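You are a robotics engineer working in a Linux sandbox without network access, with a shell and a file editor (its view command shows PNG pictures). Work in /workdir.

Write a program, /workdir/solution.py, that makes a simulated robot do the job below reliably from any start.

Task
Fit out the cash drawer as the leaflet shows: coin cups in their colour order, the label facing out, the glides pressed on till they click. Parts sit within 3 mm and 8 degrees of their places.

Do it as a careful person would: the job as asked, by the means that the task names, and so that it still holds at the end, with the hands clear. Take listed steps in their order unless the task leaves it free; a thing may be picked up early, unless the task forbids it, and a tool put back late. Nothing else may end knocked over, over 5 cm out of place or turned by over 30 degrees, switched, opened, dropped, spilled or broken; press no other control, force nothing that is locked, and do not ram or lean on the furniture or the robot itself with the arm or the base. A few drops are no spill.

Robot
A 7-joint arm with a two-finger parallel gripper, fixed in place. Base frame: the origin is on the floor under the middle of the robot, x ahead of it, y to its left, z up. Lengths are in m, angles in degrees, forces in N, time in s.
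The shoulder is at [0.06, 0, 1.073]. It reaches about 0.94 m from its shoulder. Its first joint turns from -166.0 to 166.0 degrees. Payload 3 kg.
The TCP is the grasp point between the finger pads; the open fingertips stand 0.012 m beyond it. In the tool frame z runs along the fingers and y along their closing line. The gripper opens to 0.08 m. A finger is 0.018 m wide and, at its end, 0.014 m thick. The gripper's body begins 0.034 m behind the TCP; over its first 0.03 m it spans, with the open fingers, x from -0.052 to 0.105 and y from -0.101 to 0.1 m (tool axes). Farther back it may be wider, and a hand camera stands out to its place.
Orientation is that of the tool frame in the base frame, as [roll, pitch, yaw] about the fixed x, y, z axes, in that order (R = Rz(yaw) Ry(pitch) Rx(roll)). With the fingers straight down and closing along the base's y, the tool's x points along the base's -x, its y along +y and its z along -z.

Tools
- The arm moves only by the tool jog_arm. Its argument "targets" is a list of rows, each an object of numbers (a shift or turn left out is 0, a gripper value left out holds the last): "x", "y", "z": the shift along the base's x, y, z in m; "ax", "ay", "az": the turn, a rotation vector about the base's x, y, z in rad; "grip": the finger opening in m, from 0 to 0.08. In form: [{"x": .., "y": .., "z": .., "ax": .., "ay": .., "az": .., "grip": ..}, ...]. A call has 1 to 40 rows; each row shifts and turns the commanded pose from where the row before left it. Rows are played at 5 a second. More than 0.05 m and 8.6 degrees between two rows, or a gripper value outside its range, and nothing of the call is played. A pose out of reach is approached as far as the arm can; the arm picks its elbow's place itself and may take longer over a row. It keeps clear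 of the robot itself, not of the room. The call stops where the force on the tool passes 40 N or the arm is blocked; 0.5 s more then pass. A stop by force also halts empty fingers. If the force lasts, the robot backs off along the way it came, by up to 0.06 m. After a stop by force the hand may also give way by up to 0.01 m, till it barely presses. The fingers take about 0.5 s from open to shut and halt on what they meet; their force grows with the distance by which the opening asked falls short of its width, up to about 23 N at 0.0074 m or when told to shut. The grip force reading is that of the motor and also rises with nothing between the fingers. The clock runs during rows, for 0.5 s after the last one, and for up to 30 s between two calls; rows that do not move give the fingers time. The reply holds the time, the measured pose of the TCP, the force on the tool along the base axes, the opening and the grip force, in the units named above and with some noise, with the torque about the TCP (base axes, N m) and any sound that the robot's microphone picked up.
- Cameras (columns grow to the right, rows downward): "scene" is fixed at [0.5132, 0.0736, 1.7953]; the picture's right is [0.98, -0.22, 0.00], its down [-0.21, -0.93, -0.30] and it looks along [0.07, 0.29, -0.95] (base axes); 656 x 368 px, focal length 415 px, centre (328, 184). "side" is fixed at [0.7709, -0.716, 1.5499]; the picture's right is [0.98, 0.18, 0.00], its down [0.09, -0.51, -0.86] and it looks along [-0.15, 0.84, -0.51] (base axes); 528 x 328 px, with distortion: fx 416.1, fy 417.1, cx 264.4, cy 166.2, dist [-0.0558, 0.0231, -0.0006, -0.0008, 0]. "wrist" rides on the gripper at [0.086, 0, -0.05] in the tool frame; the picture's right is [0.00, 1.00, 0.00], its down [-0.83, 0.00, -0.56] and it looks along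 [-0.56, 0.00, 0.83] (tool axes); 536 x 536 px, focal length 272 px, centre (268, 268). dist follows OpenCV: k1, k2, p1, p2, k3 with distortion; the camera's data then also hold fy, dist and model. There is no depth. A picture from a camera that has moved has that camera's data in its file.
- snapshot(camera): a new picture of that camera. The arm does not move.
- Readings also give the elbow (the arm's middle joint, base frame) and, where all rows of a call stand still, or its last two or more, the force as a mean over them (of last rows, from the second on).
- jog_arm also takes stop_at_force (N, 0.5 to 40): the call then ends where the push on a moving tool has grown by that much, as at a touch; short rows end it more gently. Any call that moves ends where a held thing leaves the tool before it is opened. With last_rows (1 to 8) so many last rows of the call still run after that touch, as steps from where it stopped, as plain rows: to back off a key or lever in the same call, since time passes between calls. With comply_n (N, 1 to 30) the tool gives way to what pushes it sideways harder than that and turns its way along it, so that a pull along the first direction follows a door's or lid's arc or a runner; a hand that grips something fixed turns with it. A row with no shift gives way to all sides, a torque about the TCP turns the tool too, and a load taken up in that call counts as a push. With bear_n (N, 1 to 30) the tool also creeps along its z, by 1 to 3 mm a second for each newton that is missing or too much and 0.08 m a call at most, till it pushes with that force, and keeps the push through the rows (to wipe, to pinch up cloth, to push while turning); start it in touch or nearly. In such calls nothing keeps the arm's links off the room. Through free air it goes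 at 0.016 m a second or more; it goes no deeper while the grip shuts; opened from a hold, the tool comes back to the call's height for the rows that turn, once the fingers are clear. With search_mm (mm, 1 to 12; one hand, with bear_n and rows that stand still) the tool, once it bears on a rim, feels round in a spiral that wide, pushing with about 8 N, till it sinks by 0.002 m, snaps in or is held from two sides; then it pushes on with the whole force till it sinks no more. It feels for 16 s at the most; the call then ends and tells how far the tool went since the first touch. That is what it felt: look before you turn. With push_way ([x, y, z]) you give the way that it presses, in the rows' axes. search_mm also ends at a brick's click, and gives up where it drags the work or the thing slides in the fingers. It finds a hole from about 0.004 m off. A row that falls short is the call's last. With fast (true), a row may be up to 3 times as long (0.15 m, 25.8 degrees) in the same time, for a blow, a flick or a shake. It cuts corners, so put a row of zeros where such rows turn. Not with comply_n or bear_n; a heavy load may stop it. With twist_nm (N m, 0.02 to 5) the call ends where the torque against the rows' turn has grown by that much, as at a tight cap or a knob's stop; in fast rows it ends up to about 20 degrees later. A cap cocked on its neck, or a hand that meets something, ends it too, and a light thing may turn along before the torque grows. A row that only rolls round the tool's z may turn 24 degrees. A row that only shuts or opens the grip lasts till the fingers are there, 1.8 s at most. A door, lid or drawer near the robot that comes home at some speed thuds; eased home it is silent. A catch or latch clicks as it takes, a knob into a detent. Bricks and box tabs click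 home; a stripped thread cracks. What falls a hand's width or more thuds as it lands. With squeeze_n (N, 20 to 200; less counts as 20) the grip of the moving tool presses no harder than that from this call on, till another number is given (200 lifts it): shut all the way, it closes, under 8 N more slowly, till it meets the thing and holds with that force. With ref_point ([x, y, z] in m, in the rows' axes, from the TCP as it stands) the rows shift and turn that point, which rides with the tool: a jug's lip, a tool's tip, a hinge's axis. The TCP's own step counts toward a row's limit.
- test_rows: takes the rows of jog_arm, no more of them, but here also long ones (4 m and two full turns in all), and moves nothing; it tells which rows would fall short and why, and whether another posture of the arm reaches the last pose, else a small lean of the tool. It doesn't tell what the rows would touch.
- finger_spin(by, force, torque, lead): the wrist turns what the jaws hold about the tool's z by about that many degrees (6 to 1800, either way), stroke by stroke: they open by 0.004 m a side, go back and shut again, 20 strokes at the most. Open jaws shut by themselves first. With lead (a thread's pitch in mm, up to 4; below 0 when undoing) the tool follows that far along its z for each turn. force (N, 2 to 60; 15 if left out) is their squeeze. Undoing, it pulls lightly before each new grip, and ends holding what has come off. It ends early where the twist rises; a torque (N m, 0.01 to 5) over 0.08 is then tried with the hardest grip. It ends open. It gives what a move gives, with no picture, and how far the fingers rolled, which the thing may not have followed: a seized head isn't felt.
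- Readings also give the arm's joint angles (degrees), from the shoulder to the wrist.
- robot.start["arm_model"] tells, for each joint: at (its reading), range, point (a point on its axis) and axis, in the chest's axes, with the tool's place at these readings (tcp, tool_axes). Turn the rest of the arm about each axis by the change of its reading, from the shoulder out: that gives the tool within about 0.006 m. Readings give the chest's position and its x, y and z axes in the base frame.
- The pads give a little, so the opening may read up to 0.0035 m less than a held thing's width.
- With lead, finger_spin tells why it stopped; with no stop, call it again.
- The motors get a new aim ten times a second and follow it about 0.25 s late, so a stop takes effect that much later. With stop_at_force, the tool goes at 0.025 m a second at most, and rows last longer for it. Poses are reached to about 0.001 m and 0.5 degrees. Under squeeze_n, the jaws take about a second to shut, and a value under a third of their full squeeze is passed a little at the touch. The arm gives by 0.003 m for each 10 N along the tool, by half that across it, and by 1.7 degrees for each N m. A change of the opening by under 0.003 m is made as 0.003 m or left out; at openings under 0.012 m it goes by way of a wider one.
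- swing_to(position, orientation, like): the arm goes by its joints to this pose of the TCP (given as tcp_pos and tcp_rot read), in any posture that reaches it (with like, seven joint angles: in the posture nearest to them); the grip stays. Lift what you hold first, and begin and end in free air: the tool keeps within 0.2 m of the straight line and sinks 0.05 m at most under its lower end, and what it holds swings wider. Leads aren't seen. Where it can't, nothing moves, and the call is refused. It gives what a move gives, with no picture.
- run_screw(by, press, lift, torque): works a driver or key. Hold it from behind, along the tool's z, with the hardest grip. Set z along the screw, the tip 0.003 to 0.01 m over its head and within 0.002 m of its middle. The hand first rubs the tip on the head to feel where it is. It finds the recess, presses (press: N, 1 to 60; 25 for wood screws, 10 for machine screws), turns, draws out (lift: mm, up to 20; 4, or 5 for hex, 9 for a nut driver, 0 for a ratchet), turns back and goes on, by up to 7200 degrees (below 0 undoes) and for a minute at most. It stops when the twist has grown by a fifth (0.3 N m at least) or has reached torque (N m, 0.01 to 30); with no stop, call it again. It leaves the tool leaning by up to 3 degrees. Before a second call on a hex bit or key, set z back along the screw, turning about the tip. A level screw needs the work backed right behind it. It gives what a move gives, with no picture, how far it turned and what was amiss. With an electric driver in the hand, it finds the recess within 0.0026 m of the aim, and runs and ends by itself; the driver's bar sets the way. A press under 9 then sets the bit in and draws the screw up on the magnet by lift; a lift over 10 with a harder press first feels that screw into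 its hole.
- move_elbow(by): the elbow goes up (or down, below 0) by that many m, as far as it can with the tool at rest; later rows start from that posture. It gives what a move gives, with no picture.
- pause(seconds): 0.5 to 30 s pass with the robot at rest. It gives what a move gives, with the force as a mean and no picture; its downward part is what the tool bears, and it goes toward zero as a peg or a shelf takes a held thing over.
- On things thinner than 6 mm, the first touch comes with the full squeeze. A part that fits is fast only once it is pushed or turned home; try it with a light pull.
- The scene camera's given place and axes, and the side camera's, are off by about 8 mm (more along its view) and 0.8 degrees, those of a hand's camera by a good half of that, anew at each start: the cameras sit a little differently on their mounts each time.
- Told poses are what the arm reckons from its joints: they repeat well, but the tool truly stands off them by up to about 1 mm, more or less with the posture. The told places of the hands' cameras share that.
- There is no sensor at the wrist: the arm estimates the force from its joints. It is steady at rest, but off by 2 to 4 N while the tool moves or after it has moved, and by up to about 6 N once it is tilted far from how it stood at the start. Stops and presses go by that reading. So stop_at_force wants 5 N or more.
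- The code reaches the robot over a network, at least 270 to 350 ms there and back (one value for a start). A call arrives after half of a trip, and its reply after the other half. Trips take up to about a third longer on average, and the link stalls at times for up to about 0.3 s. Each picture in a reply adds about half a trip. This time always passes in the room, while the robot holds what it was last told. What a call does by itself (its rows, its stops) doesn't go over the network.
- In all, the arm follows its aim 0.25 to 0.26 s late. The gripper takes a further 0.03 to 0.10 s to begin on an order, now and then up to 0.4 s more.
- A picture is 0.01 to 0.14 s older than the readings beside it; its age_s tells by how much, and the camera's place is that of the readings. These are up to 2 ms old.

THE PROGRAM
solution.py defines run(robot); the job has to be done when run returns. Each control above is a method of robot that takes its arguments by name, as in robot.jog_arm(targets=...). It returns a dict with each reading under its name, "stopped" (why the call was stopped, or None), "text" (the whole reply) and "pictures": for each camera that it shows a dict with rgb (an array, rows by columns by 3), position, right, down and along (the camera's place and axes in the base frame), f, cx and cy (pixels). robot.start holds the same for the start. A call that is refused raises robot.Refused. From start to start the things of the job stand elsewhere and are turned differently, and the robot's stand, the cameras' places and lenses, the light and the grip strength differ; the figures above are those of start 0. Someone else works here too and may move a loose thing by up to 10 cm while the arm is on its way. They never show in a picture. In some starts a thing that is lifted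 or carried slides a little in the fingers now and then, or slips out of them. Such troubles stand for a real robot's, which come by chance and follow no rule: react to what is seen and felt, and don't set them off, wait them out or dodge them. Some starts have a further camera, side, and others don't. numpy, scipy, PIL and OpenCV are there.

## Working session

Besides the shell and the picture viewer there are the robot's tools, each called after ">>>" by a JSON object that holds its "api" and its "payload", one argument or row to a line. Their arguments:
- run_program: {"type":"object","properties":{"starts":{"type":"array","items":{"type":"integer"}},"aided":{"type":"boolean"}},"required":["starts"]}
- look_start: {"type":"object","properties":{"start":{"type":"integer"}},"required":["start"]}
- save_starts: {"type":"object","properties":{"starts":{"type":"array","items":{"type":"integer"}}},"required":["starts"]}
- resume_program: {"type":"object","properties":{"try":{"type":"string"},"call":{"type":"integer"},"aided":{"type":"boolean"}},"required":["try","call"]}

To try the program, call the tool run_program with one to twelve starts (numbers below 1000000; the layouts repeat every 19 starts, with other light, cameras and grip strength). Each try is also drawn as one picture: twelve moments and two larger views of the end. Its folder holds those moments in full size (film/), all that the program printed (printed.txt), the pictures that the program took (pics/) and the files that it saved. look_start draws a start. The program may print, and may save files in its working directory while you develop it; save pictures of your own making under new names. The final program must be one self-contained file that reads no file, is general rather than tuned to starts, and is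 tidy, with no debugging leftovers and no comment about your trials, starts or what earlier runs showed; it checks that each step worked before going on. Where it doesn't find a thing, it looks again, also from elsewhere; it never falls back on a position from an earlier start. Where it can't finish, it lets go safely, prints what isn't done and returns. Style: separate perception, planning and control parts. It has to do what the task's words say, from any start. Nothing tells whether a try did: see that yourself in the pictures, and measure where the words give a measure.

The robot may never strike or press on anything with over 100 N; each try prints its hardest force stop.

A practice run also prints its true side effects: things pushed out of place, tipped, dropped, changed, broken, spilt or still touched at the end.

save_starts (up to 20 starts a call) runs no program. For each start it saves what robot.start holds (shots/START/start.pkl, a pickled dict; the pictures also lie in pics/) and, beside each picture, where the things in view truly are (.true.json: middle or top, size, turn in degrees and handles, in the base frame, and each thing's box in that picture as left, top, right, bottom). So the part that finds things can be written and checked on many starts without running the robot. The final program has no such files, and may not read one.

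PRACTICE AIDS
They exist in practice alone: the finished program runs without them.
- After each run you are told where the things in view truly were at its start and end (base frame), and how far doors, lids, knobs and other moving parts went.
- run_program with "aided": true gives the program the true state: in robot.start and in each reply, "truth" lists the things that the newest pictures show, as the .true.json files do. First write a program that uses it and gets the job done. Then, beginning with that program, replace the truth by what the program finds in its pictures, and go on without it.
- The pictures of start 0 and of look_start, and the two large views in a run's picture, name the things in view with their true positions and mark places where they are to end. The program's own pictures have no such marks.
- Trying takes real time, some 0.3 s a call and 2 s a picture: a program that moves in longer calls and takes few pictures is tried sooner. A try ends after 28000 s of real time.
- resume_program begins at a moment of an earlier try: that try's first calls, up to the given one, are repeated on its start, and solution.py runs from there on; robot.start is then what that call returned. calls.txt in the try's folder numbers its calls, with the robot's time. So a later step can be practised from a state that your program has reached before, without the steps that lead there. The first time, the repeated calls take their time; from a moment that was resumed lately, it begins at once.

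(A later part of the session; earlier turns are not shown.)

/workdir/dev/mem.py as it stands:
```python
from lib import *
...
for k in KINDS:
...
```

```bash
cd /workdir && cat src/50_bench.py src/60_planning.py
```

```text
# ----------------------------------------------------------------------------
# Perception: the parts on the bench and in the hand
# ----------------------------------------------------------------------------

@dataclasses.dataclass(eq=False)
class Part:
    kind: Kind
    pose: np.ndarray
    colour: str = None
    fitted: bool = False
    home: np.ndarray = None    # where it can be put back


class Bench:
    """What is known of the drawer, the parts and the hand camera."""

    def __init__(self, picture):
        self.lens = inverse(picture.tool) @ picture.told
        self.mount, self.white = np.eye(4), np.ones(3)
        self.drawer = None
        self.parts = []
        self.spots = []
        self.misses = []

    def things(self, but=None):
        return [(DRAWER, self.drawer)] + [(p.kind.shape, p.pose) for p in self.parts if p is not but]

    def spare(self, kind, colour=None):
        return [p for p in self.parts if p.kind is kind and not p.fitted and colour in (None, p.colour)]

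    def missing(self, kind):
        return len(kind.places) - sum(p.kind is kind for p in self.parts)

    def vacate(self, part):
        """Notes the spot that a part leaves free."""
        on_board = DRAWER.distance(apply(inverse(self.drawer), [part.pose[:3, 3]])) > 30
        if on_board or part.home is None:
            part.home = part.pose
        if on_board and (part.kind.levels is LOOSE or part.kind.is_long):
            self.spots.append(part.pose[:3, 3] + SLOT_DEPTH * Z * part.kind.is_long)

    def doubt(self, part):
        """Forgets the spare parts of its kind, and notes that this one gave trouble where it seemed to be."""
        self.misses.append((part.kind, part.pose[:3, 3]))
        self.parts = [p for p in self.parts if p.fitted or p.kind is not part.kind]

    def balance(self, picture):
        """Takes the drawer's grey as white."""
        grey = np.median(surface_colours([picture], self.drawer, grid(span(60, 10), [-111], [RIM])), 0)
        self.white = grey / grey.mean()

    def search(self, kind, pictures, region):
        """Adds the parts of a kind that stand in a region of the drawer's frame and are not known yet."""
        missing = self.missing(kind)
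        if missing == 0:
            return
        yaws = np.arange(0, 180 if kind.is_plate else kind.period or 1, 1.0 if kind.is_long else 4.0)
        apart = (200, 10) if kind.is_long else (14, 14)
        for evidence, T in sweep(pictures, kind.shape, self.drawer, region, kind.levels, yaws, 2.0, 1.3,
                                 missing + 4, self.things(), apart):
            T, fit = settle(pictures, kind.shape, T @ about(kind.grip, (0, 0, 0, kind.sag, 0, 0)),
                            (3, 3, 3, kind.sag / 3, 0, 4 if kind.period else 0), self.things(), pivot=kind.grip)
            part = Part(kind, self.squared(kind, T, pictures))
            misses = sum(k is kind and np.linalg.norm(at - T[:3, 3]) < 8 for k, at in self.misses)
            if missing and misses < 3 and evidence > 0.12 * len(pictures) and self.believable(part, pictures, fit):
                self.parts.append(part)
                missing -= 1

    def review(self, pictures, region):
        """Forgets the spare parts that the pictures should show and don't, and looks for all that are missing."""
        for part in [p for p in self.parts if not p.fitted and p.kind.levels is LOOSE]:
            others = self.things(part)
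            if all(picture.shows(apply(part.pose, part.kind.corners), others).mean() > 0.7 for picture in pictures):
                _, fit = settle(pictures, part.kind.shape, part.pose, (1, 1, 0.5, 0, 0, 1), others)
                if not self.believable(part, pictures, fit, part):
                    self.parts.remove(part)
        for kind in KINDS:
            self.search(kind, pictures, region)

    def squared(self, kind, T, pictures):
        """Stands a part on the nearest known level, and tells a plate's front from its back."""
        local = inverse(self.drawer) @ T
        rise = min((level - local[2, 3] for level in kind.levels), key=abs)
        T = shifted(T, rise * Z) if abs(rise) < 2.5 and not kind.sag else T
        about_face = upright(0, 0, 0, 180)
        if kind.is_plate and abs(wrap(yaw_of(local) - yaw_of(kind.places[0]))) > 90:
            T = T @ about_face
        if kind is LABEL and print_on(pictures, T @ about_face) > max(0.06, 2 * print_on(pictures, T)):
            T = T @ about_face
        return T

    def believable(self, part, pictures, fit, known=None):
        """Whether a fit shows a part of that kind where no other one is; notes a cup's colour."""
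        kind, others = part.kind, self.things(known)
        middle = apply(part.pose, [(0, 0, kind.size[2] / 2)])
        if fit.support < 0.55 or fit.count < 20 or any(s.distance(apply(inverse(T), middle)) < 3 for s, T in others[1:]):
            return False
        if kind is CUP:
            colours = surface_colours(pictures, part.pose, grid((-24, -14, 0, 14, 24), span(16, 8), [34]), others)
            shares = {name: mask.mean() for name, mask in colour_masks(colours, self.white).items()} if len(colours) else {}
            name = max(shares, key=shares.get, default=None)
            if name is None or shares[name] < 0.4 or part.colour not in (None, name):
                return False
            part.colour = name
        if kind is GLIDE:
            top = surface_colours(pictures, part.pose, circle(4, 12, 8), others) / self.white
            return len(top) > 0 and np.median(top.min(1) / np.maximum(top.max(1), 1)) > 0.78 and np.median(top) > 90
        return True

    def refit(self, part, picture):
        """Measures a part again from near; tells whether it is still there."""
        kind, others = part.kind, self.things(part)
        loose = kind.levels is LOOSE
        prior = (*[2.0 if loose else 0.7] * 2, 0.4, kind.sag / 3, 0, (2.0 if loose else 0.5) * bool(kind.period))
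        guesses = [part.pose]
        if loose:
            yaws = span(24, 3) if kind.period else [0]
            guesses += [T for _, T in sweep([picture], kind.shape, part.pose, (-24, 24, -24, 24), [0], yaws, 1.5, 2.0, 2, others)]
        T, fit = max((settle([picture], kind.shape, T, prior, others, (6, 4, 2.5, 2), kind.grip) for T in guesses),
                     key=lambda found: found[1].support)
        if not self.believable(dataclasses.replace(part, pose=T), [picture], fit, part):
            return False
        if kind.is_plate:
            poses = np.array([T @ pose(along * X) for along in span(5, 0.1)])
            scores = Sighting(picture, plate_ends(*kind.size[::2]), T, others).scores(poses, 0.8)
            T = poses[scores.argmax()]
        part.pose = T
        return True

    def in_hand(self, part, picture, held):
        """The part's pose in the tool frame, from what it was before; it may have slid down and turned since."""
        kind = part.kind
        marks = plate_corners(*kind.size[::2]) if kind.is_plate else kind.shape
        turns = span(30, 1.5) if kind is WEIGHT else np.zeros(1)
        overlap = FINGERTIP - apply(held, kind.size[2] * Z)[2]
        most = 0.0
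        for slide in np.arange(-1, max(overlap, 1), 0.5):
            T = shifted(picture.tool @ held, -slide * Z)
            poses = np.array([T @ upright(0, 0, 0, turn) for turn in turns])
            scores = Sighting(picture, marks, T).scores(poses, 1.0) + 0.04 * (slide <= 1) + 0.04 * (abs(turns) < 2)
            if scores.max() > most:
                most, guess = scores.max(), inverse(picture.tool) @ poses[scores.argmax()] if slide > 1.5 else held

        def placement(x):
            return [picture.tool @ offset(x) @ guess]

        prior = (0.1, 0.15, 0.1) if kind.is_plate else (0.6, 0.15, 1.0)
        fit = fit_edges([(picture, kind.shape, ())], placement, (*prior, *kind.sway), reaches=(6, 4, 2.5, 2))
        return offset(fit.x) @ guess if fit.support > 0.4 else held

    def drawer_in(self, picture):
        """The drawer's pose as this very picture shows it, which cancels the arm's and the camera's errors."""
        T, fit = sight_drawer(picture, self.drawer, np.repeat([0.7, 0.08], 3), self.things()[1:])
        return T if fit.support > 0.4 else self.drawer
# ----------------------------------------------------------------------------
# Planning: poses that the arm reaches and that touch nothing
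# ----------------------------------------------------------------------------

TWIST_RANGE = (-188.0, 98.0)
SKYLINE = 80.0


def hand_pose(position, heading, lean=0.0):
    """Fingers down, the camera looking toward the heading; a lean swings the fingertips that way."""
    return upright(*position, heading) @ pose(turn=(0, 180, 0)) @ pose(turn=(0, -lean, 0))


def grip_pose(kind, heading, lean):
    """The tool's pose in the frame of a part that it holds."""
    x, y, z = kind.grip
    tips = 12 * math.cos(math.radians(lean)) + 8 * abs(math.sin(math.radians(lean)))
    return hand_pose((x, y, max(z, kind.tips + tips)), heading, lean)


class Reach:
    """What the arm can reach, from the lengths in its model."""

    def __init__(self, start):
        model = start["arm_model"]
        axes, origin = np.array(start["chest axes"]), 1000 * np.array(start["chest position"])
        self.shoulder, elbow, wrist, tcp = 1000 * np.array([*(model["point"][i] for i in (1, 3, 4)), model["tcp"]]) @ axes + origin
        self.length = np.linalg.norm(elbow - self.shoulder) + np.linalg.norm(wrist - elbow)
        fingers = np.array(model["tool_axes"][2]) @ axes
        self.back, self.aside = (tcp - wrist) @ fingers, np.linalg.norm(np.cross(tcp - wrist, fingers))

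    def slack(self, T):
        """How much farther the arm could stretch."""
        x, y, z = apply(inverse(T), self.shoulder)
        return self.length - math.hypot(math.hypot(x, y) - self.aside, z + self.back)

    def bearing(self, position):
        return math.degrees(math.atan2(*(position - self.shoulder)[1::-1]))

    def posture(self, T):
        """Position, tilt of the fingers as a rotation vector, and twist of the last joint."""
        axis = np.cross(-Z, T[:3, 2])
        tilt = unit(axis) * math.degrees(math.atan2(np.linalg.norm(axis), -T[2, 2]))
        heading = yaw_of(pose(turn=-tilt) @ T) + 180
        middle = np.mean(TWIST_RANGE)
        return np.r_[T[:3, 3], tilt, middle + wrap(self.bearing(T[:3, 3]) - heading - middle)]

    def tool(self, posture):
        return moved(hand_pose(posture[:3], self.bearing(posture[:3]) - posture[6]), np.r_[0, 0, 0, posture[3:6]])

    def allows(self, T, slack=3.0):
        return self.slack(T) >= slack and TWIST_RANGE[0] <= self.posture(T)[6] <= TWIST_RANGE[1]


class Planner:
    """Chooses viewpoints, grips and routes among the things on the bench."""

    def __init__(self, reach, bench):
        self.reach, self.bench = reach, bench

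    def clearance(self, points, but=None):
        """The distance from points to the nearest thing."""
        least = np.inf
        for shape, T in [(LEAFLET, self.bench.drawer)] + self.bench.things(but):
            local, corners = apply(inverse(T), points), np.vstack(shape.corners)
            near = ((local > corners.min(0) - 25) & (local < corners.max(0) + 25)).all(1)
            if near.any():
                least = min(least, shape.distance(local[near]))
        return least

    def viewpoint(self, target, heading, distance, lean=0.0):
        """A pose from which the camera looks at a point of the drawer's frame, about as asked."""
        hand = hand_points(80)
        choices = grid(span(90, 10), np.arange(0, 45, 5), (0, 30, 60))
        for turn, more, back in choices[np.argsort(abs(choices) @ (1, 1.5, 1))]:
            T = self.bench.drawer @ hand_pose(target, heading + turn, lean + more)
            T = T @ pose(-apply(self.bench.lens, (distance + back) * Z))
            points = apply(T, hand)
            if (self.reach.allows(T, 15) and points[:, 2].min() > self.bench.drawer[2, 3] + SKYLINE
                    and self.clearance(points) > 20):
                return T
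        raise Setback("no viewpoint is within reach")

    def rating(self, T, part, least=0.5):
        """The cost of a tool pose at a part; infinite if the arm can't take it or the hand has not the least room."""
        if not self.reach.allows(T):
            return np.inf
        hand = hand_points(part.kind.opening)
        over_boards = apply(T, hand[hand[:, 2] < -30])[:, 2].min() - self.bench.drawer[2, 3] - max(LOOSE)
        room = min(self.clearance(apply(T, hand), part), over_boards)
        cost = 0.5 * max(0, 25 - self.reach.slack(T)) + 2 * max(0, 5 - room) + 0.02 * abs(self.reach.posture(T)[6])
        return cost if room > least else np.inf

    def hold(self, part, start, goal):
        """The best hold for carrying a part from a pose to a goal pose, which may be None.

        Gives the tool's pose in the part's frame and the goal turned as suits the arm, or None.
        """
        kind, best, least = part.kind, None, np.inf
        turns = np.arange(0, 360, kind.period or 10)

        @functools.cache
        def cost(at_goal, heading, lean):
            T = (goal if at_goal else levelled(start, kind.grip)) @ grip_pose(kind, heading, lean)
            if at_goal and kind is LABEL:
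                T = shifted(T, max(0.0, self.bench.drawer[2, 3] + RIM + 18 - T[2, 3]) * Z)
            return self.rating(T, part, 0.5 if at_goal or goal is None else 2.0)

        for lean in sorted(span(48, 4), key=abs):
            for heading in kind.headings if 0.4 * abs(lean) < least else ():
                first = 0.4 * abs(lean) + cost(False, heading, lean)
                for turn in turns if first < least else ():
                    total = first + (0 if goal is None else cost(True, (heading + turn) % 360, lean))
                    if total < least:
                        best, least = (grip_pose(kind, heading, lean), goal if goal is None else goal @ upright(0, 0, 0, turn)), total
        return best

    def stopover(self, part, goal):
        """A hold and a free spot for setting a part down where it can be gripped anew for its goal."""
        first = self.hold(part, part.pose, None)
        corners = np.vstack([grid(*(np.linspace(a, b, 8) for a, b in zip(c.min(0), c.max(0)))) for c in part.kind.shape.corners])
        for spot in sorted(self.bench.spots, key=lambda spot: np.linalg.norm(spot - part.pose[:3, 3])) if first else ():
            for turn in sorted(span(180, 30), key=abs):
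                T = upright(*spot, yaw_of(part.pose) + turn)
                if (self.rating(T @ first[0], part) < 8 and self.clearance(apply(T, corners), part) > 6
                        and self.hold(part, T, goal)):
                    return first[0], T
        raise Setback(f"the {part.kind.name} can't be gripped where it is")

    def press_pose(self, part, tool):
        """The tool, turned as it is, with its fingertips on a part's crown; a thin edge gets one fingertip."""
        low = np.clip(-40 * tool[2, 0], -7, 7)
        aside = 6 if part.kind.width < 5 else 0
        return shifted(tool, apply(part.pose, part.kind.crown) - apply(tool, (low, aside, 12)))

    def route(self, start, goal, body, length):
        """Poses that lead up, across and down to the goal, with the body's points clear of everything."""
        floor = self.bench.drawer[2, 3] + SKYLINE

        def raised(T):
            return shifted(T, max(0.0, floor - apply(T, body)[:, 2].min()) * Z)

        first, last = self.reach.posture(raised(start)), self.reach.posture(raised(goal))
        porch = np.r_[apply(self.bench.drawer, (0, -110, 0))[:2], max(first[2], last[2]), 0, 0, 0]
        for corners in ([first, last], [first, np.r_[porch, first[6]], np.r_[porch, last[6]], last]):
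            across = [raised(start)] + [raised(T) for a, b in zip(corners, corners[1:]) for T in self.sweep(a, b, length)]
            if all(self.reach.slack(T) > 0 and LEAFLET.distance(apply(inverse(self.bench.drawer) @ T, body)) > 4 for T in across):
                break
        poses = [start] + across + [goal]
        return [T for a, b in zip(poses, poses[1:]) if np.abs(change(a, b)).max() > 0.3 for T in steps(a, b, length + 2, 8)]

    def sweep(self, a, b, length):
        way = b - a
        turn = abs(way[6] - wrap(self.reach.bearing(b[:3]) - self.reach.bearing(a[:3])))
        count = max(1, math.ceil(max(np.linalg.norm(way[:3]) / length, math.hypot(turn, *way[3:6]) / 7)))
        return [self.reach.tool(a + way * (i + 1) / count) for i in range(count)]
```

```bash
cd /workdir && cat src/40_drawer.py src/70_arm.py src/75_hand.py
```

```text
# ----------------------------------------------------------------------------
# Perception: the drawer, and the true seat of the hand camera
# ----------------------------------------------------------------------------

POSTURE_ERROR = np.repeat([0.4, 0.05], 3)


def spot_drawer(pictures, shoulder):
    """Rough poses of whatever looks like the drawer within the arm's reach, the likeliest first."""
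    region = (shoulder[0] - 850, shoulder[0] + 850, shoulder[1] - 850, shoulder[1] + 850)
    found = []
    for picture in pictures:
        levels = shoulder[2] - np.arange(250, 450, 40)
        for _, T in sweep([picture], DRAWER, np.eye(4), region, levels, np.arange(0, 360, 3), 7, 1.4, count=4, apart=(15, 15)):
            T, fit = settle([picture], DRAWER, T, (10, 10, 30, 0, 0, 3), reaches=(4, 3, 2, 2))
            if fit.support > 0.7 and fit.count > 300:
                found.append((fit.support, T))
    return [T for _, T in sorted(found, key=lambda item: -item[0])]


def sight_drawer(picture, drawer, prior, others=(), reaches=(4, 2.5, 2)):
    """Where the drawer seems to be in one picture; the fit's parameters are the camera's displacement."""
    seen = inverse(picture.camera) @ drawer

    def placement(x):
        return [picture.camera @ inverse(offset(x)) @ seen]

    fit = fit_edges([(picture, DRAWER, others)], placement, prior, reaches=reaches)
    return placement(fit.x)[0], fit


def catch_drawer(picture, guess, room):
    """Like sight_drawer, from a guess that may be off by room."""
    tries = sweep([picture], DRAWER, guess, (-room, room, -room, room), span(room, 6), span(room / 10, 1), 3, 2.0, count=3)
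    sights = [sight_drawer(picture, T, np.repeat([10, 1.0], 3), reaches=(6, 4, 2.5, 2)) for _, T in tries]
    sights = [sight for sight in sights if sight[1].support > 0.55 and sight[1].count > 80]
    return max(sights, key=lambda sight: sight[1].support, default=None)


def calibrate(sights, guess):
    """The camera mount's correction and the drawer's pose that explain (picture, seen pose, fit) best."""
    scales = [np.linalg.cholesky(np.linalg.inv(3 * fit.covariance + np.diag(POSTURE_ERROR ** 2))).T for *_, fit in sights]

    def misfit(x):
        rows = [x[:6] / (6, 6, 12, 0.6, 0.6, 0.6)]
        for (picture, seen, _), scale in zip(sights, scales):
            camera = guess @ upright(*x[6:]) @ inverse(seen) @ picture.camera
            error = inverse(camera) @ picture.told @ offset(x[:6])
            rows.append(scale @ np.r_[error[:3, 3], turn_of(error)])
        return np.concatenate(rows)

    x = least_squares(misfit, least_squares(misfit, np.zeros(10)).x, loss="soft_l1", f_scale=2.0).x
    return offset(x[:6]), guess @ upright(*x[6:])
# ----------------------------------------------------------------------------
# Control: the arm
# ----------------------------------------------------------------------------

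class Arm:
    """Moves the tool and keeps the newest readings."""

    def __init__(self, robot):
        self.robot, self.clicks = robot, 0
        self._read(robot.start)

    def _read(self, reply):
        self.tool = pose(1000 * np.array(reply["tcp_pos"]))
        self.tool[:3, :3] = Rotation.from_euler("xyz", reply["tcp_rot"], degrees=True).as_matrix()
        self.opening = 1000 * reply["opening"]
        self.force = np.array(reply.get("mean force", reply["force"]))
        self.joints = reply["joint angles"]
        self.stopped = reply["stopped"]
        self.clicks += "heard:" in reply["text"] and any(sound in reply["text"].split("heard:")[1] for sound in ("snap", "click"))

    def follow(self, poses, **options):
        """Goes through the poses, one a row; tells whether it came to the end."""
        at = self.tool
        for first in range(0, len(poses), 40):
            rows = []
            for T in poses[first:first + 40]:
                way, at = change(at, T), T
                rows.append(dict(zip(("x", "y", "z", "ax", "ay", "az"), map(float, np.r_[way[:3] / 1000, np.radians(way[3:])]))))
            self._read(self.robot.jog_arm(targets=rows, **options))
            if self.stopped:
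                return False
        return True

    def move(self, goal, length, **options):
        return self.follow(steps(self.tool, goal, length), **options)

    def steer(self, goal, length, **options):
        """Like move, but leaves the smallest errors alone, since the joints stick and then jump."""
        way, axes = change(self.tool, goal), np.array([unit(goal[:2, 3]), unit(goal[1::-1, 3] * (-1, 1))])
        aside = axes @ way[:2]
        way[:2] = aside * np.select([abs(aside) < 0.25, abs(aside) < 1.5], [0, 0.65], 1) @ axes
        way[3:] *= abs(way[3:]) > 0.3
        return self.move(moved(self.tool, way), length, **options)

    def grip(self, opening):
        if abs(opening - self.opening) > 1 or self.stopped:
            self._read(self.robot.jog_arm(targets=[{"grip": opening / 1000}]))

    def feel(self, width, force):
        """Bears down and feels round for a hole."""
        self._read(self.robot.jog_arm(targets=[{"z": 0.0}] * 5, bear_n=force, search_mm=width, push_way=[0, 0, -1]))

    def rest(self, seconds=0.5):
        self._read(self.robot.pause(seconds=seconds))

    def raise_elbow(self):
        if abs(self.joints[2]) > 20:
            self._read(self.robot.move_elbow(by=0.15))

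    def picture(self, camera="wrist"):
        self.rest()
        data = self.robot.snapshot(camera=camera)["pictures"][camera]
        return Picture(data, self.tool, self.opening) if camera == "wrist" else Picture(data)
# ----------------------------------------------------------------------------
# Control: taking, carrying, fitting and pressing a part
# ----------------------------------------------------------------------------

TOUCH = 8.0
CLEAR, HOVER = 40.0, 55.0
SLIDE = 8.0

# How a part is offered to its place, round by round: the gap at which it is lined up, and the sidesteps tried.
OFFERS = [(2, [(0, 0)]),
          (5, [(0, 0), (0.8, 0), (-0.8, 0), (0, 0.7), (0, -0.7)]),
          (9, [(0, 0), (0.8, 0.7), (-0.8, 0.7), (0.8, -0.7), (-0.8, -0.7), (1.6, 0), (-1.6, 0), (0, 1.4), (0, -1.4)])]


class Hand:
    """The arm among the things on the bench, with the part that it holds."""

    def __init__(self, arm, planner):
        self.arm, self.planner, self.bench = arm, planner, planner.bench
        self.part = self.held = None

    def travel(self, goal):
        body = hand_points(round(self.arm.opening))
        if self.part:
            body = np.vstack([body, apply(self.held, self.part.kind.corners) + SLIDE * Z])
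        if not self.arm.follow(self.planner.route(self.arm.tool, goal, body, 20 if self.part else 40)):
            raise Setback("the arm was stopped on its way")

    def rise(self, by, length=8):
        return self.arm.move(shifted(self.arm.tool, by * Z), length)

    def sink(self, by):
        return self.arm.move(shifted(self.arm.tool, -max(by, 0.0) * Z), 1.5, stop_at_force=TOUCH)

    def approach(self, goal, heights):
        """Comes down to these heights over the goal, one after the other; False at a touch."""
        for height in heights:
            stage = shifted(goal, height * Z)
            if not self.arm.steer(stage, np.clip((self.arm.tool[2, 3] - stage[2, 3]) / 4, 1.0, 5.0), stop_at_force=TOUCH):
                return False
        return True

    def line_up(self, goal, within):
        """Backs off and comes in again till the tool stands right at the goal; False at a touch."""
        arm, away = self.arm, self.bench.drawer[:3, :3] @ (3, -1.5, 4)
        for _ in range(8):
            error = change(arm.tool, goal)
            if np.linalg.norm(error[:2]) < within and abs(error[3:]).max() < 0.45:
                break
            aim = moved(arm.tool, error * 0.5)
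            if not arm.follow([shifted(aim, away), shifted(aim, away), aim], stop_at_force=TOUCH):
                return False
        return True

    def picture(self):
        return self.arm.picture().mounted(self.bench.mount)

    def look(self, *view):
        self.travel(self.planner.viewpoint(*view))
        self.arm.grip(80)
        return self.picture()

    def sight(self, part, grip):
        """Hovers over a part and measures it; tells whether it stands about as was thought."""
        kind = part.kind
        before = levelled(part.pose, kind.grip) @ grip
        self.travel(shifted(before, HOVER * Z) @ pose(57 * X * (kind is LONG_DIVIDER)))
        self.arm.grip(kind.opening)
        if not self.bench.refit(part, self.picture()):
            raise Setback(f"the {kind.name} is not where it was")
        return abs(change(before, levelled(part.pose, kind.grip) @ grip)).max() < 5

    def take(self, part, grip):
        arm, kind = self.arm, part.kind
        if not self.approach(levelled(part.pose, kind.grip) @ grip, (26, 16, 6, 0)):
            raise Setback(f"the fingers met something over the {kind.name}")
        arm.grip(0)
        if not kind.grasped(arm.opening):
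            arm.grip(kind.opening)
            raise Setback(f"the fingers missed the {kind.name}")
        miss = change(np.eye(4), inverse(arm.tool) @ part.pose @ grip)
        self.part, self.held = part, offset(miss * (1, 0, 1, 0, 1, 0)) @ inverse(grip)
        self.bench.vacate(part)
        if not self.rise(20, 4):
            raise Setback(f"the {kind.name} did not come up")

    def holding(self):
        if self.part and not self.part.kind.grasped(self.arm.opening):
            self.part = None
        return self.part is not None

    def height(self):
        """The height of the held part's foot in the drawer's frame."""
        return (self.arm.tool @ self.held)[2, 3] - self.bench.drawer[2, 3]

    def confirm_hold(self):
        name = self.part.kind.name
        if not self.holding():
            raise Setback(f"the {name} slipped out")

    def measure(self):
        """Looks at the held part and the drawer together; gives the drawer's pose."""
        part, picture = self.part, self.picture()
        self.confirm_hold()
        if not part.kind.is_long:
            self.held = self.bench.in_hand(part, picture, self.held)
        part.pose = picture.tool @ self.held
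        return self.bench.drawer_in(picture)

    def offer(self, goal, gap, lead, lowest):
        """Lines the held part up at a height over a pose, and lowers it till it touches or is down to lowest."""
        level, back = goal[2, 3] - self.bench.drawer[2, 3], inverse(self.held)
        x, y, _, turn = lead[0] if lead else (0, 0, 0, 0)
        way = [goal @ pose((x, y, z - level), (0, turn, 0)) @ back for x, y, z, turn in [(x, y, gap, turn), *lead]]
        if self.approach(way[0], (5, 0)) and self.line_up(way[0], self.part.kind.play):
            stages = zip([self.arm.tool] + way[1:], way[1:])
            self.arm.follow([T for a, b in stages for T in steps(a, b, 1.0, 1.5)], stop_at_force=1.5 * TOUCH)
            self.sink(self.height() - lowest)

    def lower(self, goal, mouth, entered, lowest=0.0, lead=()):
        """Lowers the held part toward a pose, and tries round it till its foot has come below entered.

        A divider's slide in the fingers can't be seen; it shows in that it ends twice at one height far below the mouth.
        """
        kind, place, ends = self.part.kind, inverse(self.bench.drawer) @ goal, []
        lowest = max(lowest, place[2, 3] - 1.5)
        for gap, sidesteps in OFFERS:
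            self.travel(shifted(goal, (max(RIM, mouth) + 18 - place[2, 3]) * Z) @ inverse(self.held))
            drawer = self.measure()
            for x, y in sidesteps:
                self.offer(drawer @ shifted(place, (x, y, 0)), mouth + gap, lead, lowest)
                if self.height() > entered and gap > 5 and x == y == 0 and not kind.is_plate:
                    self.arm.feel(3.0, 10)
                    self.sink(self.height() - lowest)
                self.confirm_hold()
                end = self.height()
                if end < entered or kind.is_long and end < mouth - 26 and any(abs(end - other) < 0.8 for other in ends):
                    return
                ends.append(end)
                self.rise(mouth + gap + 7 - end, 3)
        raise Setback(f"the {kind.name} does not go in")

    def insert(self, goal):
        """Puts the held part into its place in the drawer and lets go."""
        kind = self.part.kind
        self.lower(goal, kind.mouth, kind.entered, kind.lowest, kind.lead)
        self.release(goal)

    def set_down(self, spot):
        """Stands the held part on a board, or in its slot there, and lets go."""
        level = spot[2, 3] - self.bench.drawer[2, 3]
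        self.lower(spot, level + SLOT_DEPTH, level + 9)
        self.release(spot)

    def release(self, at):
        self.arm.grip(self.part.kind.opening)
        self.part.pose, self.part = at, None
        self.rise(CLEAR)

    def press(self, part, force):
        """Presses on a part with the fingertips; gives how far it then stands above its place."""
        arm, tool = self.arm, self.planner.press_pose(part, self.arm.tool)
        arm.grip(50 if part.kind is PULL else 0)
        arm.move(shifted(tool, (arm.tool[2, 3] - tool[2, 3]) * Z), 8)
        if self.approach(tool, (14,)):
            arm.steer(shifted(tool, -(force / 2 + 4) * Z), 1.2, stop_at_force=force)
        else:
            arm.move(shifted(arm.tool, (tool[2, 3] - 6 - arm.tool[2, 3]) * Z), 1.2, stop_at_force=force)
        proud = arm.tool[2, 3] - tool[2, 3] - 0.8
        self.rise(25)
        return proud

    def withdraw(self):
        """Puts back what it holds, and comes up clear of everything."""
        if self.holding():
            self.set_down(self.part.home)
        self.rise(max(0.0, self.bench.drawer[2, 3] + SKYLINE + 30 - self.arm.tool[2, 3]))
```

```bash
cd /workdir && cat src/80_job.py dev/lib.py dev/sv.py dev/mem.py; ls runs dev
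```

```text
# ----------------------------------------------------------------------------
# Control: the steps of the job
# ----------------------------------------------------------------------------

# A view is the point looked at, the heading, the distance and the lean, in the drawer's frame.
OVERVIEW = ((0, -20, 30), 90, 300, 0)
SURVEY = [(AHEAD, ((0, -150, 30), 90, 200, 0)), (None, ((150, -40, 30), 10, 230, 0)),
          (RIGHT, ((300, -50, 20), 10, 270, -15)), (RIGHT, ((290, -60, 20), 90, 280, -15)),
          (LEAFLET, ((90, 170, 100), 90, 240, 25)),
          (LEFT, ((-290, -60, 20), 90, 280, -15)), (LEFT, ((-300, -50, 20), 180, 280, -15)),
          (None, ((-140, -40, 30), 180, 230, 15)), (AHEAD, ((0, -130, 30), 270, 200, -15))]


class Job:
    def __init__(self, robot):
        self.arm, self.reach = Arm(robot), Reach(robot.start)
        self.cameras = list(robot.start["pictures"])
        self.bench = Bench(self.arm.picture())
        self.planner = Planner(self.reach, self.bench)
        self.hand = Hand(self.arm, self.planner)
        self.order = None

    def find_drawer(self):
        """Spots the drawer with all cameras, from several stands of the arm if need be, and confirms it from near."""
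        arm, reach = self.arm, self.reach
        ahead = reach.bearing(arm.tool[:3, 3])
        for turn in (0, -45, 45, 0, -90, 90):
            for guess in spot_drawer([arm.picture(camera) for camera in self.cameras], reach.shoulder)[:2]:
                self.bench.drawer = guess
                picture = self.hand.look(*OVERVIEW)
                sight = catch_drawer(picture, guess, 42)
                if sight:
                    return picture, *sight
            stand = reach.posture(hand_pose(apply(upright(*reach.shoulder, ahead + turn), (330, 0, 90)), ahead + turn))
            arm.move(shifted(arm.tool, max(0.0, stand[2] - arm.tool[2, 3]) * Z), 40)
            arm.follow(self.planner.sweep(reach.posture(arm.tool), stand, 40))
        raise Setback("the drawer was not found")

    def survey(self):
        """Looks at the drawer from all round to measure it and the camera; finds the parts and reads the leaflet."""
        bench, sights = self.bench, [self.find_drawer()]
        overview, seen, _ = sights[0]
        guess, pictures = upright(*seen[:3, 3], yaw_of(seen)), collections.defaultdict(list, {AHEAD: [overview]})
        for subject, view in SURVEY:
            bench.mount, bench.drawer = calibrate(sights, guess)
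            self.arm.raise_elbow()
            picture = self.hand.look(*view)
            pictures[subject].append(picture)
            sight = catch_drawer(picture, bench.drawer, 15)
            if sight:
                sights.append((picture, *sight))
        bench.mount, bench.drawer = calibrate(sights, guess)
        for picture in itertools.chain(*pictures.values()):
            picture.mounted(bench.mount)
        bench.balance(overview)
        for kind in KINDS:
            bench.search(kind, pictures[kind.store], kind.store)
        self.order = read_cup_order(pictures[LEAFLET][0], bench.drawer, bench.white)

    def read_leaflet(self):
        """Looks at the leaflet from other sides till the cups' order is clear."""
        for x, distance in ((130, 170), (0, 200), (-120, 190), (60, 300)):
            if self.order is None:
                picture = self.hand.look((x, 160, 80), 90, distance, 25)
                self.order = read_cup_order(picture, self.bench.drawer, self.bench.white)
        if self.order is None:
            raise Setback("the cups' order could not be read")

    def find(self, kind, colour):
        """The nearest spare part of a kind; if none is known, it is looked for on its board and then all round."""
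        home = np.reshape(kind.store, (2, 2)).mean(1)
        spots = [home, *sorted(grid((-300, 0, 300), (-150, 40)), key=lambda spot: np.linalg.norm(spot - home))]
        for x, y in spots:
            if not self.bench.spare(kind, colour):
                pictures = [self.hand.look((x, y, 20), heading, 280, -15) for heading in (90, 10 if x > 0 else 180)]
                self.bench.review(pictures, (x - 220, x + 220, y - 220, y + 220))
        if not self.bench.spare(kind, colour):
            raise Setback(f"no {kind.name} was found")
        return min(self.bench.spare(kind, colour), key=lambda part: np.linalg.norm(part.pose[:3, 3] - self.reach.shoulder))

    def fetch(self, part, goal):
        """Takes a part so that it can be put at the goal, by way of a stopover if need be; gives the goal as turned."""
        for _ in range(5):
            hold = self.planner.hold(part, part.pose, goal)
            grip, target = hold or self.planner.stopover(part, goal)
            if self.hand.sight(part, grip):
                self.hand.take(part, grip)
                if hold:
                    return target
                self.hand.set_down(target)
        raise Setback(f"the {part.kind.name} could not be taken")

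    def secure(self, part, goal, clicks):
        """Presses a part home or looks how it stands; tells whether it is in its place."""
        hand, kind = self.hand, part.kind
        if not kind.push:
            hand.rise(HOVER - CLEAR)
            picture = hand.picture()
            if not self.bench.refit(part, picture):
                return False
            error = change(self.bench.drawer_in(picture) @ inverse(self.bench.drawer) @ goal, part.pose)
            return np.linalg.norm(error[:2]) < 3 and abs(error[2]) < 2.5 and np.linalg.norm(error[3:]) < 6
        for force in (kind.push, kind.push + 5, min(2 * kind.push, 38)):
            proud = hand.press(part, force)
            if abs(proud) < 1.8 and (kind is not GLIDE or self.arm.clicks > clicks):
                return True
            if not -1.8 < proud < 14:
                break
        return abs(proud) < 0.7

    def fit(self, kind, place, colour):
        """Fits one part, and starts over if that goes wrong."""
        for tries_left in range(5, -1, -1):
            part = self.find(kind, colour)
            try:
                goal = self.fetch(part, self.bench.drawer @ place)
                clicks = self.arm.clicks
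                self.hand.insert(goal)
                part.fitted = self.secure(part, goal, clicks)
                if part.fitted:
                    return
            except Setback:
                if not tries_left:
                    raise
                self.hand.withdraw()
                self.bench.doubt(part)
        raise Setback(f"the {kind.name} does not sit in its place")

    def run(self):
        self.survey()
        self.read_leaflet()
        for kind in KINDS:
            for i, place in enumerate(kind.places):
                self.fit(kind, place, self.order[i] if kind is CUP else None)
        self.hand.travel(self.planner.viewpoint(*OVERVIEW))

    def give_up(self):
        """Lets go of what the hand holds, if need be just where a touch bears it, and backs away."""
        hand = self.hand
        if self.bench.drawer is None:
            return
        try:
            hand.withdraw()
        except Setback:
            if hand.holding():
                hand.sink(hand.height())
                hand.release(self.arm.tool @ hand.held)
            hand.rise(SKYLINE)

    def undone(self):
        counts = {kind: len(kind.places) - sum(p.kind is kind and p.fitted for p in self.bench.parts) for kind in KINDS}
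        return ", ".join(f"{count} {kind.name}{'s' * (count > 1)}" for kind, count in counts.items() if count)


def run(robot):
    job = Job(robot)
    try:
        job.run()
    except (Setback, robot.Refused) as trouble:
        print(f"Stopped: {trouble}.")
        with contextlib.suppress(robot.Refused):
            job.give_up()
    print(f"Not fitted: {job.undone()}." if job.undone() else "The drawer is fitted out.")
import glob, pickle, sys, os
_src=''.join(open(f).read()+'\n\n' for f in sorted(glob.glob('/workdir/src/[0-9]*.py')))
open('/workdir/dev/_all.py','w').write(_src)
exec(compile(_src,'/workdir/dev/_all.py','exec'))
KIND={k.name:k for k in KINDS}
np.set_printoptions(suppress=True,linewidth=200,precision=2)
def tool_of(p):
    T=np.eye(4); T[:3,:3]=Rotation.from_euler('xyz',p['rot'],degrees=True).as_matrix(); T[:3,3]=1000*np.array(p['tcp']); return T
def load_shots(run):
    out=[]
    for p in pickle.load(open(run+'/shots.pkl','rb')):
        q=Picture(p,tool_of(p),p['opening']*1000); q.name=p['name']; q.O=p['O']*1000; q.truth=p.get('truth'); out.append(q)
    return out
def draw(pic,items,scale=3,crop=None,pad=25,flip=True,label=None):
    px=[]
    for it in items:
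        s=Sighting(pic,*it); px.append(s.image(it[1])[0])
    if crop is None:
        a=np.vstack(px+[np.zeros((0,2))]); crop=(0,0,*pic.size) if len(a)==0 else (*np.maximum(a.min(0)-pad,0).astype(int),*np.minimum(a.max(0)+pad,pic.size).astype(int))
    if scale>20: scale=scale/max(crop[2]-crop[0],crop[3]-crop[1])
    im=cv2.resize(pic.rgb[crop[1]:crop[3],crop[0]:crop[2],::-1],None,fx=scale,fy=scale,interpolation=cv2.INTER_CUBIC)
    for a,c in zip(px,itertools.cycle([(0,0,255),(0,255,0),(255,0,255),(255,255,0)])):
        for q in (a-crop[:2]+.5)*scale-.5: cv2.circle(im,tuple((q*16).round().astype(int)),13,c,-1,cv2.LINE_AA,4)
    if flip: im=np.ascontiguousarray(im[::-1,::-1])
    if label is not None: cv2.putText(im,str(label),(3,13),0,.45,(0,255,255),1)
    return im
def mont(ims,cols,out='/workdir/view/a.png'):
    h=max(i.shape[0] for i in ims); w=max(i.shape[1] for i in ims)
    ims=[cv2.copyMakeBorder(i,0,h-i.shape[0]+2,0,w-i.shape[1]+2,cv2.BORDER_CONSTANT) for i in ims]
    while len(ims)%cols: ims.append(np.zeros_like(ims[0]))
    cv2.imwrite(out,np.vstack([np.hstack(ims[r:r+cols]) for r in range(0,len(ims),cols)]))
def parametric(build,P,views,prior=2.0,reaches=(5,3,2,2),quiet=False,free=None,mount=None):
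    """offline: fit named dimensions. build(dict)->Shape; views: (picture,T or func(P)->T,others).
    free=(mm,deg): per-view camera errors kept in picture.err; mount: dict with 'M' refined too"""
    from scipy.spatial import cKDTree
    names=list(P); x0=np.array([P[k] for k in names],float); x=x0.copy(); n=len(x); nv=len(views)
    for p,_,_ in views:
        if not hasattr(p,'err'): p.err=np.zeros(6)
    for reach in reaches:
        if mount is not None:
            for p,_,_ in views: p.camera=p.told@mount['M']@offset(p.err)
        def outl(xx):
            d=dict(zip(names,xx)); return build(type('g',(),d)),d
        sh,d=outl(x); seen=[]; Ts=[]
        for p,T,o in views:
            TT=T(d) if callable(T) else T; Ts.append(TT); seen.append(Sighting(p,sh,TT,o).match(TT,reach))
        err=np.concatenate([-s.distance for s in seen]); tr=np.concatenate([s.weight for s in seen]); J=[]
        for e in np.eye(n):
            sh2,d2=outl(x+1e-3*e); col=[]; sh2.solids=[]
            for s,(p,T,o) in zip(seen,views):
                TT=T(d2) if callable(T) else T
                if not len(s.points): continue
                pts=sh2.outline(apply(inverse(TT),p.eye))[0]; dd,i=cKDTree(pts).query(s.points)
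                col.append(np.where(dd<.02,((p.project(apply(TT,pts[i]))-s.pixels)*s.normals).sum(1)/1e-3,0))
            J.append(np.concatenate(col))
        J=np.array(J).T; pr=np.full(n,prior); cur=x-x0
        if free:
            B=np.zeros((len(err),6*nv+6)); k=0
            for j,(s,T) in enumerate(zip(seen,Ts)):
                c=s.picture.camera; m=len(s.points)
                for a,e in enumerate(np.eye(6)):
                    B[k:k+m,6*j+a]=B[k:k+m,6*nv+a]=(s.misfit(c@inverse(offset(.01*e))@inverse(c)@T)-s.misfit(T))/.01
                k+=m
            J=np.c_[J,B]; pr=np.r_[pr,np.tile(np.repeat(free,3),nv),np.repeat(mount.get('sd',(3,.3)),3)]; cur=np.r_[cur,np.concatenate([p.err for p,_,_ in views]),np.zeros(6)]
        step=np.zeros(len(pr))
        for sc in np.geomspace(reach/2,reach/3,6):
            w=tr/(1+((err+J@step)/sc)**2)**2; H=J.T@(J*w[:,None])+np.diag(pr**-2.)
            step=-np.linalg.solve(H,J.T@(w*err)+cur/pr**2)
        x=x+step[:n]
        if free:
            for j,(p,_,_) in enumerate(views): p.err=p.err+step[n+6*j:n+6*j+6]
            mount['M']=mount['M']@offset(step[-6:])
    if mount is not None:
        for p,_,_ in views: p.camera=p.told@mount['M']@offset(p.err)
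    sd=np.sqrt(np.diag(np.linalg.inv(H)))
    if not quiet: print(' '.join(f'{k}={a:.2f}'+(f'({b:.1f})' if b>.15 else '') for k,a,b in zip(names,x,sd)),'| med',np.median(abs(err[tr>.5])).round(2))
    return dict(zip(names,x))
def load_run(run):
    f=glob.glob(f'/workdir/runs/{run}/data.pkl')[0]; R=pickle.load(open(f,'rb')); P=[]
    for d in R['shots']:
        p=Picture(d,d['tool'],d['opening']).mounted(R['mount']) if d['camera']=='wrist' else Picture(d)
        p.d=d; P.append(p)
    return R,P
from lib import *
for run in sys.argv[1:]:
    R=pickle.load(open(f'/workdir/runs/{run}/data.pkl','rb')); D=inverse(R['drawer']); print(run)
    d=[d for d in R['shots'] if d.get('parts')][0]
    print('  '+'; '.join(f"{n} {(D@T)[:3,3].round().astype(int).tolist()} {round(yaw_of(D@T))}" for n,T,f in d['parts']))
from lib import *
import resource,time
rss('start')
R=pickle.load(open('/workdir/runs/016_start11/data.pkl','rb')); rss('load')
P=[Picture(d,d['tool'],d['opening']).mounted(R['mount']) if d['camera']=='wrist' else Picture(d) for d in R['shots'][:14]]; rss('pics')
print([ (i,p.d['camera']) if hasattr(p,'d') else i for i,p in enumerate(P)],[d['camera'] for d in R['shots'][:14]])
spot_drawer(P[1:4],np.array([60,0,1073.])); rss('spot')
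b=Bench(P[0]); b.drawer=R['drawer']; b.mount=R['mount']; b.balance(P[4])
pics={AHEAD:[P[4],P[5],P[13]],RIGHT:[P[7],P[8]],LEFT:[P[10],P[11]]}
for k in KINDS:
    b.search(k,pics[k.store],k.store); rss(k.name+str(len(b.parts)))
dev:
_all.py
a1.py
a2.py
a3.py
ba.py
build.sh
c.sh
c1.py
f1.py
f2.py
f3.py
f4.py
geo.py
h1.py
he0.npy
hooks.py
ih.py
ih2.py
ih3.py
ih4.py
ih5.py
l1.py
l2.py
lg.sh
lib.py
m1.py
m2.py
m3.py
m4.py
m5.py
m6.py
m7.py
m8.py
m9.py
md0.pkl
md1.0.pkl
md2.2.pkl
mem.py
mont.py
more.py
p1.py
p2.py
p3.py
p4.py
p5.py
r1.py
restore.py
sh.py
sm.py
sv.py
t1.py
t2.py
t3.py
v.py
x1.py
x_fric.py
x_label.py
xlib.py

runs:
002_start2
003_start0
004_start0
005_start0
006_start0
007_start1
007_start2
007_start3
007_start4
007_start5
007_start6
007_start7
007_start8
008_start0
009_start0
009_start10
010_start10
011_start10
012_start10
013_start10
014_start10
015_start0
015_start20
015_start21
015_start22
015_start25
015_start4
016_start11
017_start1
017_start11
017_start2
017_start3
017_start5
017_start6
018_start11
019_start12
019_start13
019_start15
019_start7
019_start8
019_start9
```

```bash
cd /workdir && cat dev/hooks.py dev/more.py dev/restore.py dev/f3.py; ls runs/019_start7
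```

```text
# ---- dev hooks
import pickle as _pk, time as _time
_LOG=open('log.txt','w'); _SH=[]; _ST={}
np.set_printoptions(suppress=True,linewidth=200,precision=2)
def log(*a): print(*a,file=_LOG,flush=True)
class _Robot:
    def __init__(s,r): s.r=r; s.start=r.start; s.Refused=r.Refused; s.n=0; s.clock=0; s.truth=None
    def __getattr__(s,name):
        def call(**k):
            out=getattr(s.r,name)(**k); s.n+=1; s.clock=out.get('clock',s.clock)
            if name=='snapshot':
                s.truth=out.get('truth'); j=_ST.get('job'); arm=_ST.get('arm')
                d=dict(out['pictures'][k['camera']]); d.update(camera=k['camera'],call=s.n,truth=s.truth,tool=arm.tool,opening=arm.opening,joints=arm.joints)
                if j: d.update(mount=j.bench.mount,drawer=j.bench.drawer,parts=[(p.kind.name,p.pose.copy(),p.fitted) for p in j.bench.parts])
                _SH.append(d); log(f'[{s.n}] pic {len(_SH)-1} t={s.clock} q={arm.joints}')
            elif name!='pause' or 'sound' in out['text']:
                extra=[l for l in out['text'].split('\n') if not any(l.startswith(w) for w in ('clock','tcp_','force','wrist_t','opening','finger_f','joint','elbow','chest','mean force','truth'))]
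                j=_ST.get('job'); at=''
                if j and j.bench.drawer is not None and 'tcp_pos' in out: at=apply(inverse(j.bench.drawer),1000*np.array(out['tcp_pos']))
                log(f'[{s.n}] {name}',len(k.get('targets',())),{a:b for a,b in k.items() if a!='targets'} or '',at,'F',out.get('force'),'op',out.get('opening'),' | '.join(extra)[:300])
            return out
        return call
def _wrap(owner,name,after):
    f=owner[name] if isinstance(owner,dict) else getattr(owner,name)
    def g(*a,**k):
        try: r=f(*a,**k)
        except Setback as e:
            log('  SETBACK in',name,e); raise
        after(r,*a,**k); return r
    if isinstance(owner,dict): owner[name]=g
    else: setattr(owner,name,g)
def _six(T): return np.r_[T[:3,3],turn_of(T)]
_G=globals()
_wrap(Arm,'__init__',lambda r,s,*a:_ST.update(arm=s))
_wrap(Job,'__init__',lambda r,s,*a:_ST.update(job=s))
_wrap(_G,'calibrate',lambda r,s,g:log('  calib',len(s),_six(r[0]),r[1][:3,3],round(yaw_of(r[1]),3)))
_wrap(_G,'catch_drawer',lambda r,p,g,room:log('  catch',r and (_six(inverse(g)@r[0]),round(r[1].support,2),r[1].count)))
_wrap(_G,'spot_drawer',lambda r,*a:log('  spot',[(T[:3,3].round(),round(yaw_of(T))) for T in r[:3]]))
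#MORE
_run=run
def run(robot):
    t=_time.process_time(); R=_ST['robot']=_Robot(robot)
    try: _run(R)
    except Exception:
        import traceback; log(traceback.format_exc()); print(traceback.format_exc()[-600:])
    finally:
        j=_ST.get('job'); _pk.dump(dict(shots=_SH,start={k:v for k,v in robot.start.items() if k!='pictures'},mount=j and j.bench.mount,drawer=j and j.bench.drawer),open('data.pkl','wb')); log('cpu',_time.process_time()-t)
def _loc(T): return inverse(_ST['job'].bench.drawer)@T
def _truth(part):
    tr=_ST['robot'].truth
    if not tr: return ''
    L=tr if isinstance(tr,list) else sum([v for v in tr.values() if isinstance(v,list)],[])
    c=np.vstack(part.kind.shape.corners); mid=apply(part.pose,(c.min(0)+c.max(0))/2); D=_ST['job'].bench.drawer
    L=[t for t in L if isinstance(t,dict) and 'centre' in t and part.kind.name.split()[-1] in t['name']]
    if not L: return ''
    t=min(L,key=lambda t:np.linalg.norm(1000*np.array(t['centre'])-mid))
    return f"est-true {(mid-1000*np.array(t['centre']))@D[:3,:3]} tilt {t['tilt']}"
def _ov(*it): _SH[-1].setdefault('overlay',[]).extend(it)
_fits=[]
_wrap(_G,'fit_edges',lambda r,*a,**k:_fits.append(r))
def _refit(f):
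    def g(s,part,picture):
        b=part.pose; _fits.clear(); r=f(s,part,picture); _ov((part.kind.name,part.pose))
        log('  refit',part.kind.name,r,_six(inverse(b)@part.pose),[(round(x.support,2),x.count) for x in _fits],_truth(part)); return r
    return g
Bench.refit=_refit(Bench.refit)
def _inhand(f):
    def g(s,part,picture,held):
        _fits.clear(); r=f(s,part,picture,held); _ov((part.kind.name,picture.tool@r))
        log('  in_hand',_six(inverse(held)@r),[(round(x.support,2),x.count) for x in _fits],_truth(dataclasses.replace(part,pose=picture.tool@r))); return r
    return g
Bench.in_hand=_inhand(Bench.in_hand)
def _din(r,s,p):
    _ov(('drawer',r)); at=p.tool[:3,3].copy(); at[2]=s.drawer[2,3]+50; q=apply(inverse(s.drawer),at)
    log('  drawer_in',apply(inverse(s.drawer)@r,q)-q,turn_of(inverse(s.drawer)@r),round(_fits[-1].support,2),_fits[-1].count)
_wrap(Bench,'drawer_in',_din)
_wrap(Hand,'press',lambda r,s,p,f:log('  PRESSED',p.kind.name,f,round(r,2)))
_wrap(Job,'secure',lambda r,s,p,g,c:log('  SECURE',p.kind.name,r,_six(inverse(g)@p.pose)))
for _n in ('travel','sight','measure','set_down'): _wrap(Hand,_n,lambda *a:0)
_wrap(Job,'fetch',lambda *a:0)
_wrap(Hand,'set_down',lambda r,s,T:log('  SET DOWN',_six(_loc(T))))
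_wrap(Bench,'review',lambda r,s,*a:log('  REVIEW',[(p.kind.name,_loc(p.pose)[:3,3].round().tolist()) for p in s.parts if not p.fitted]))
_wrap(Hand,'lower',lambda r,s,p,*a:log('  INSERTED',s.part.kind.name,_six(inverse(p)@s.arm.tool@s.held)))
_wrap(Hand,'take',lambda r,s,p,g:log('  TAKEN',p.kind.name,p.colour,_six(_loc(p.pose)),'heading',round(wrap(yaw_of(_loc(s.arm.tool))+180)),'lean',round(180-tilt_of(s.arm.tool)),_six(s.held@g)))
_wrap(Job,'survey',lambda r,s:log('  SURVEY',s.order,len(s.bench.parts)))

def _restore(robot,runname,shot,hold=None):
    R=_pk.load(open(f'/workdir/runs/{runname}/data.pkl','rb')); d=R['shots'][shot]
    robot.start['arm_model']=R['start']['arm_model']; robot.start.setdefault('pictures',{})
    job=Job.__new__(Job); job.arm,job.reach=Arm(robot),Reach(R['start']); job.cameras=['scene','wrist']
    job.bench=b=Bench(Picture(d,d['tool'],d['opening'])); job.planner=Planner(job.reach,b); job.hand=Hand(job.arm,job.planner); _ST['job']=job
    b.mount,b.drawer=R['mount'],R['drawer']; K={k.name:k for k in KINDS}; job.order=('yellow','red','green','blue')
    w=[s for s in R['shots'] if s['camera']=='wrist'][2]; b.balance(Picture(w,w['tool'],w['opening']).mounted(b.mount))
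    b.parts=[Part(K[n],T,None,f) for n,T,f in d['parts']]
    if hold:
        n,T=[o for o in d['overlay'] if o[0]==hold][0]
        part=min(b.spare(K[n]),key=lambda p:np.linalg.norm(p.pose[:3,3]-T[:3,3])); part.home=part.pose
        job.hand.part,job.hand.held=part,inverse(d['tool'])@T
    return job
from lib import *
import json
R,P=load_run('017_start11'); D0=R['drawer']
def bench(n):
    S=pickle.load(open(f'/workdir/shots/{n}/start.pkl','rb')); seen={}
    for f in glob.glob(f'/workdir/shots/{n}/**/*.true.json',recursive=True):
        j=json.load(open(f)); L=j if isinstance(j,list) else sum([v for v in j.values() if isinstance(v,list)],[])
        for t in L:
            if isinstance(t,dict) and 'centre' in t: seen[(t['name'],tuple(t['centre']))]=t
    b=Bench(P[0]); L=list(seen.values())
    ref=[t for t in L if t['name']=='long divider'][0]
    b.drawer=upright(*(1000*np.array(ref['centre'])-upright(0,0,0,-45)[:3,:3]@(-331.5,-53.7,27.6)),-45)
    for t in L:
        k=[k for k in KINDS if k.name in t['name']]
        if not k: continue
        k=k[0]; c=k.corners; mid=(c.min(0)+c.max(0))/2
        yaw=[v for a,v in t.items() if 'turn' in a or 'yaw' in a][0]
        T=upright(*(1000*np.array(t['centre'])),yaw)@pose(-mid); loc=inverse(b.drawer)@T
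        T=shifted(T,(min(k.levels,key=lambda l:abs(l-loc[2,3]))-loc[2,3])*Z)
        b.parts.append(Part(k,T,t['name'].split()[0] if k is CUP else None))
    return b,Reach(S)
if __name__=='__main__':
  for n in [int(a) for a in sys.argv[1:]] or range(19):
    b,reach=bench(n); pl=Planner(reach,b); out=[]
    for k in KINDS:
        for i,place in enumerate(k.places):
            sp=b.spare(k,('yellow','red','green','blue')[i] if k is CUP else None)
            if not sp: continue
            p=min(sp,key=lambda p:np.linalg.norm(p.pose[:3,3]-reach.shoulder)); g=b.drawer@place; s=''
            h=pl.hold(p,p.pose,g)
            if not h:
                try: gr,T=pl.stopover(p,g); b.vacate(p); p.pose=T; h=pl.hold(p,p.pose,g); s='S%d>'%round(180-tilt_of(gr))
                except Setback: s='FAIL'
            if h:
                r=[pl.clearance(apply(T@h[0],hand_points(k.opening)),p) for T in (p.pose,h[1])]
                if s or min(r)<4 or 180-tilt_of(h[0])>10: out.append(f'{k.name.split()[-1]}{i}:{s}{round(180-tilt_of(h[0]))}/{min(r[0],9):.0f}/{min(r[1],9):.1f}')
                b.vacate(p); p.pose=h[1]
            else: out.append(k.name+s); p.pose=g
            p.fitted=True
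    print(n,len(b.parts),' '.join(out),flush=True)
calls.txt
data.pkl
film
film.png
log.txt
pics
printed.txt
solution.py
```

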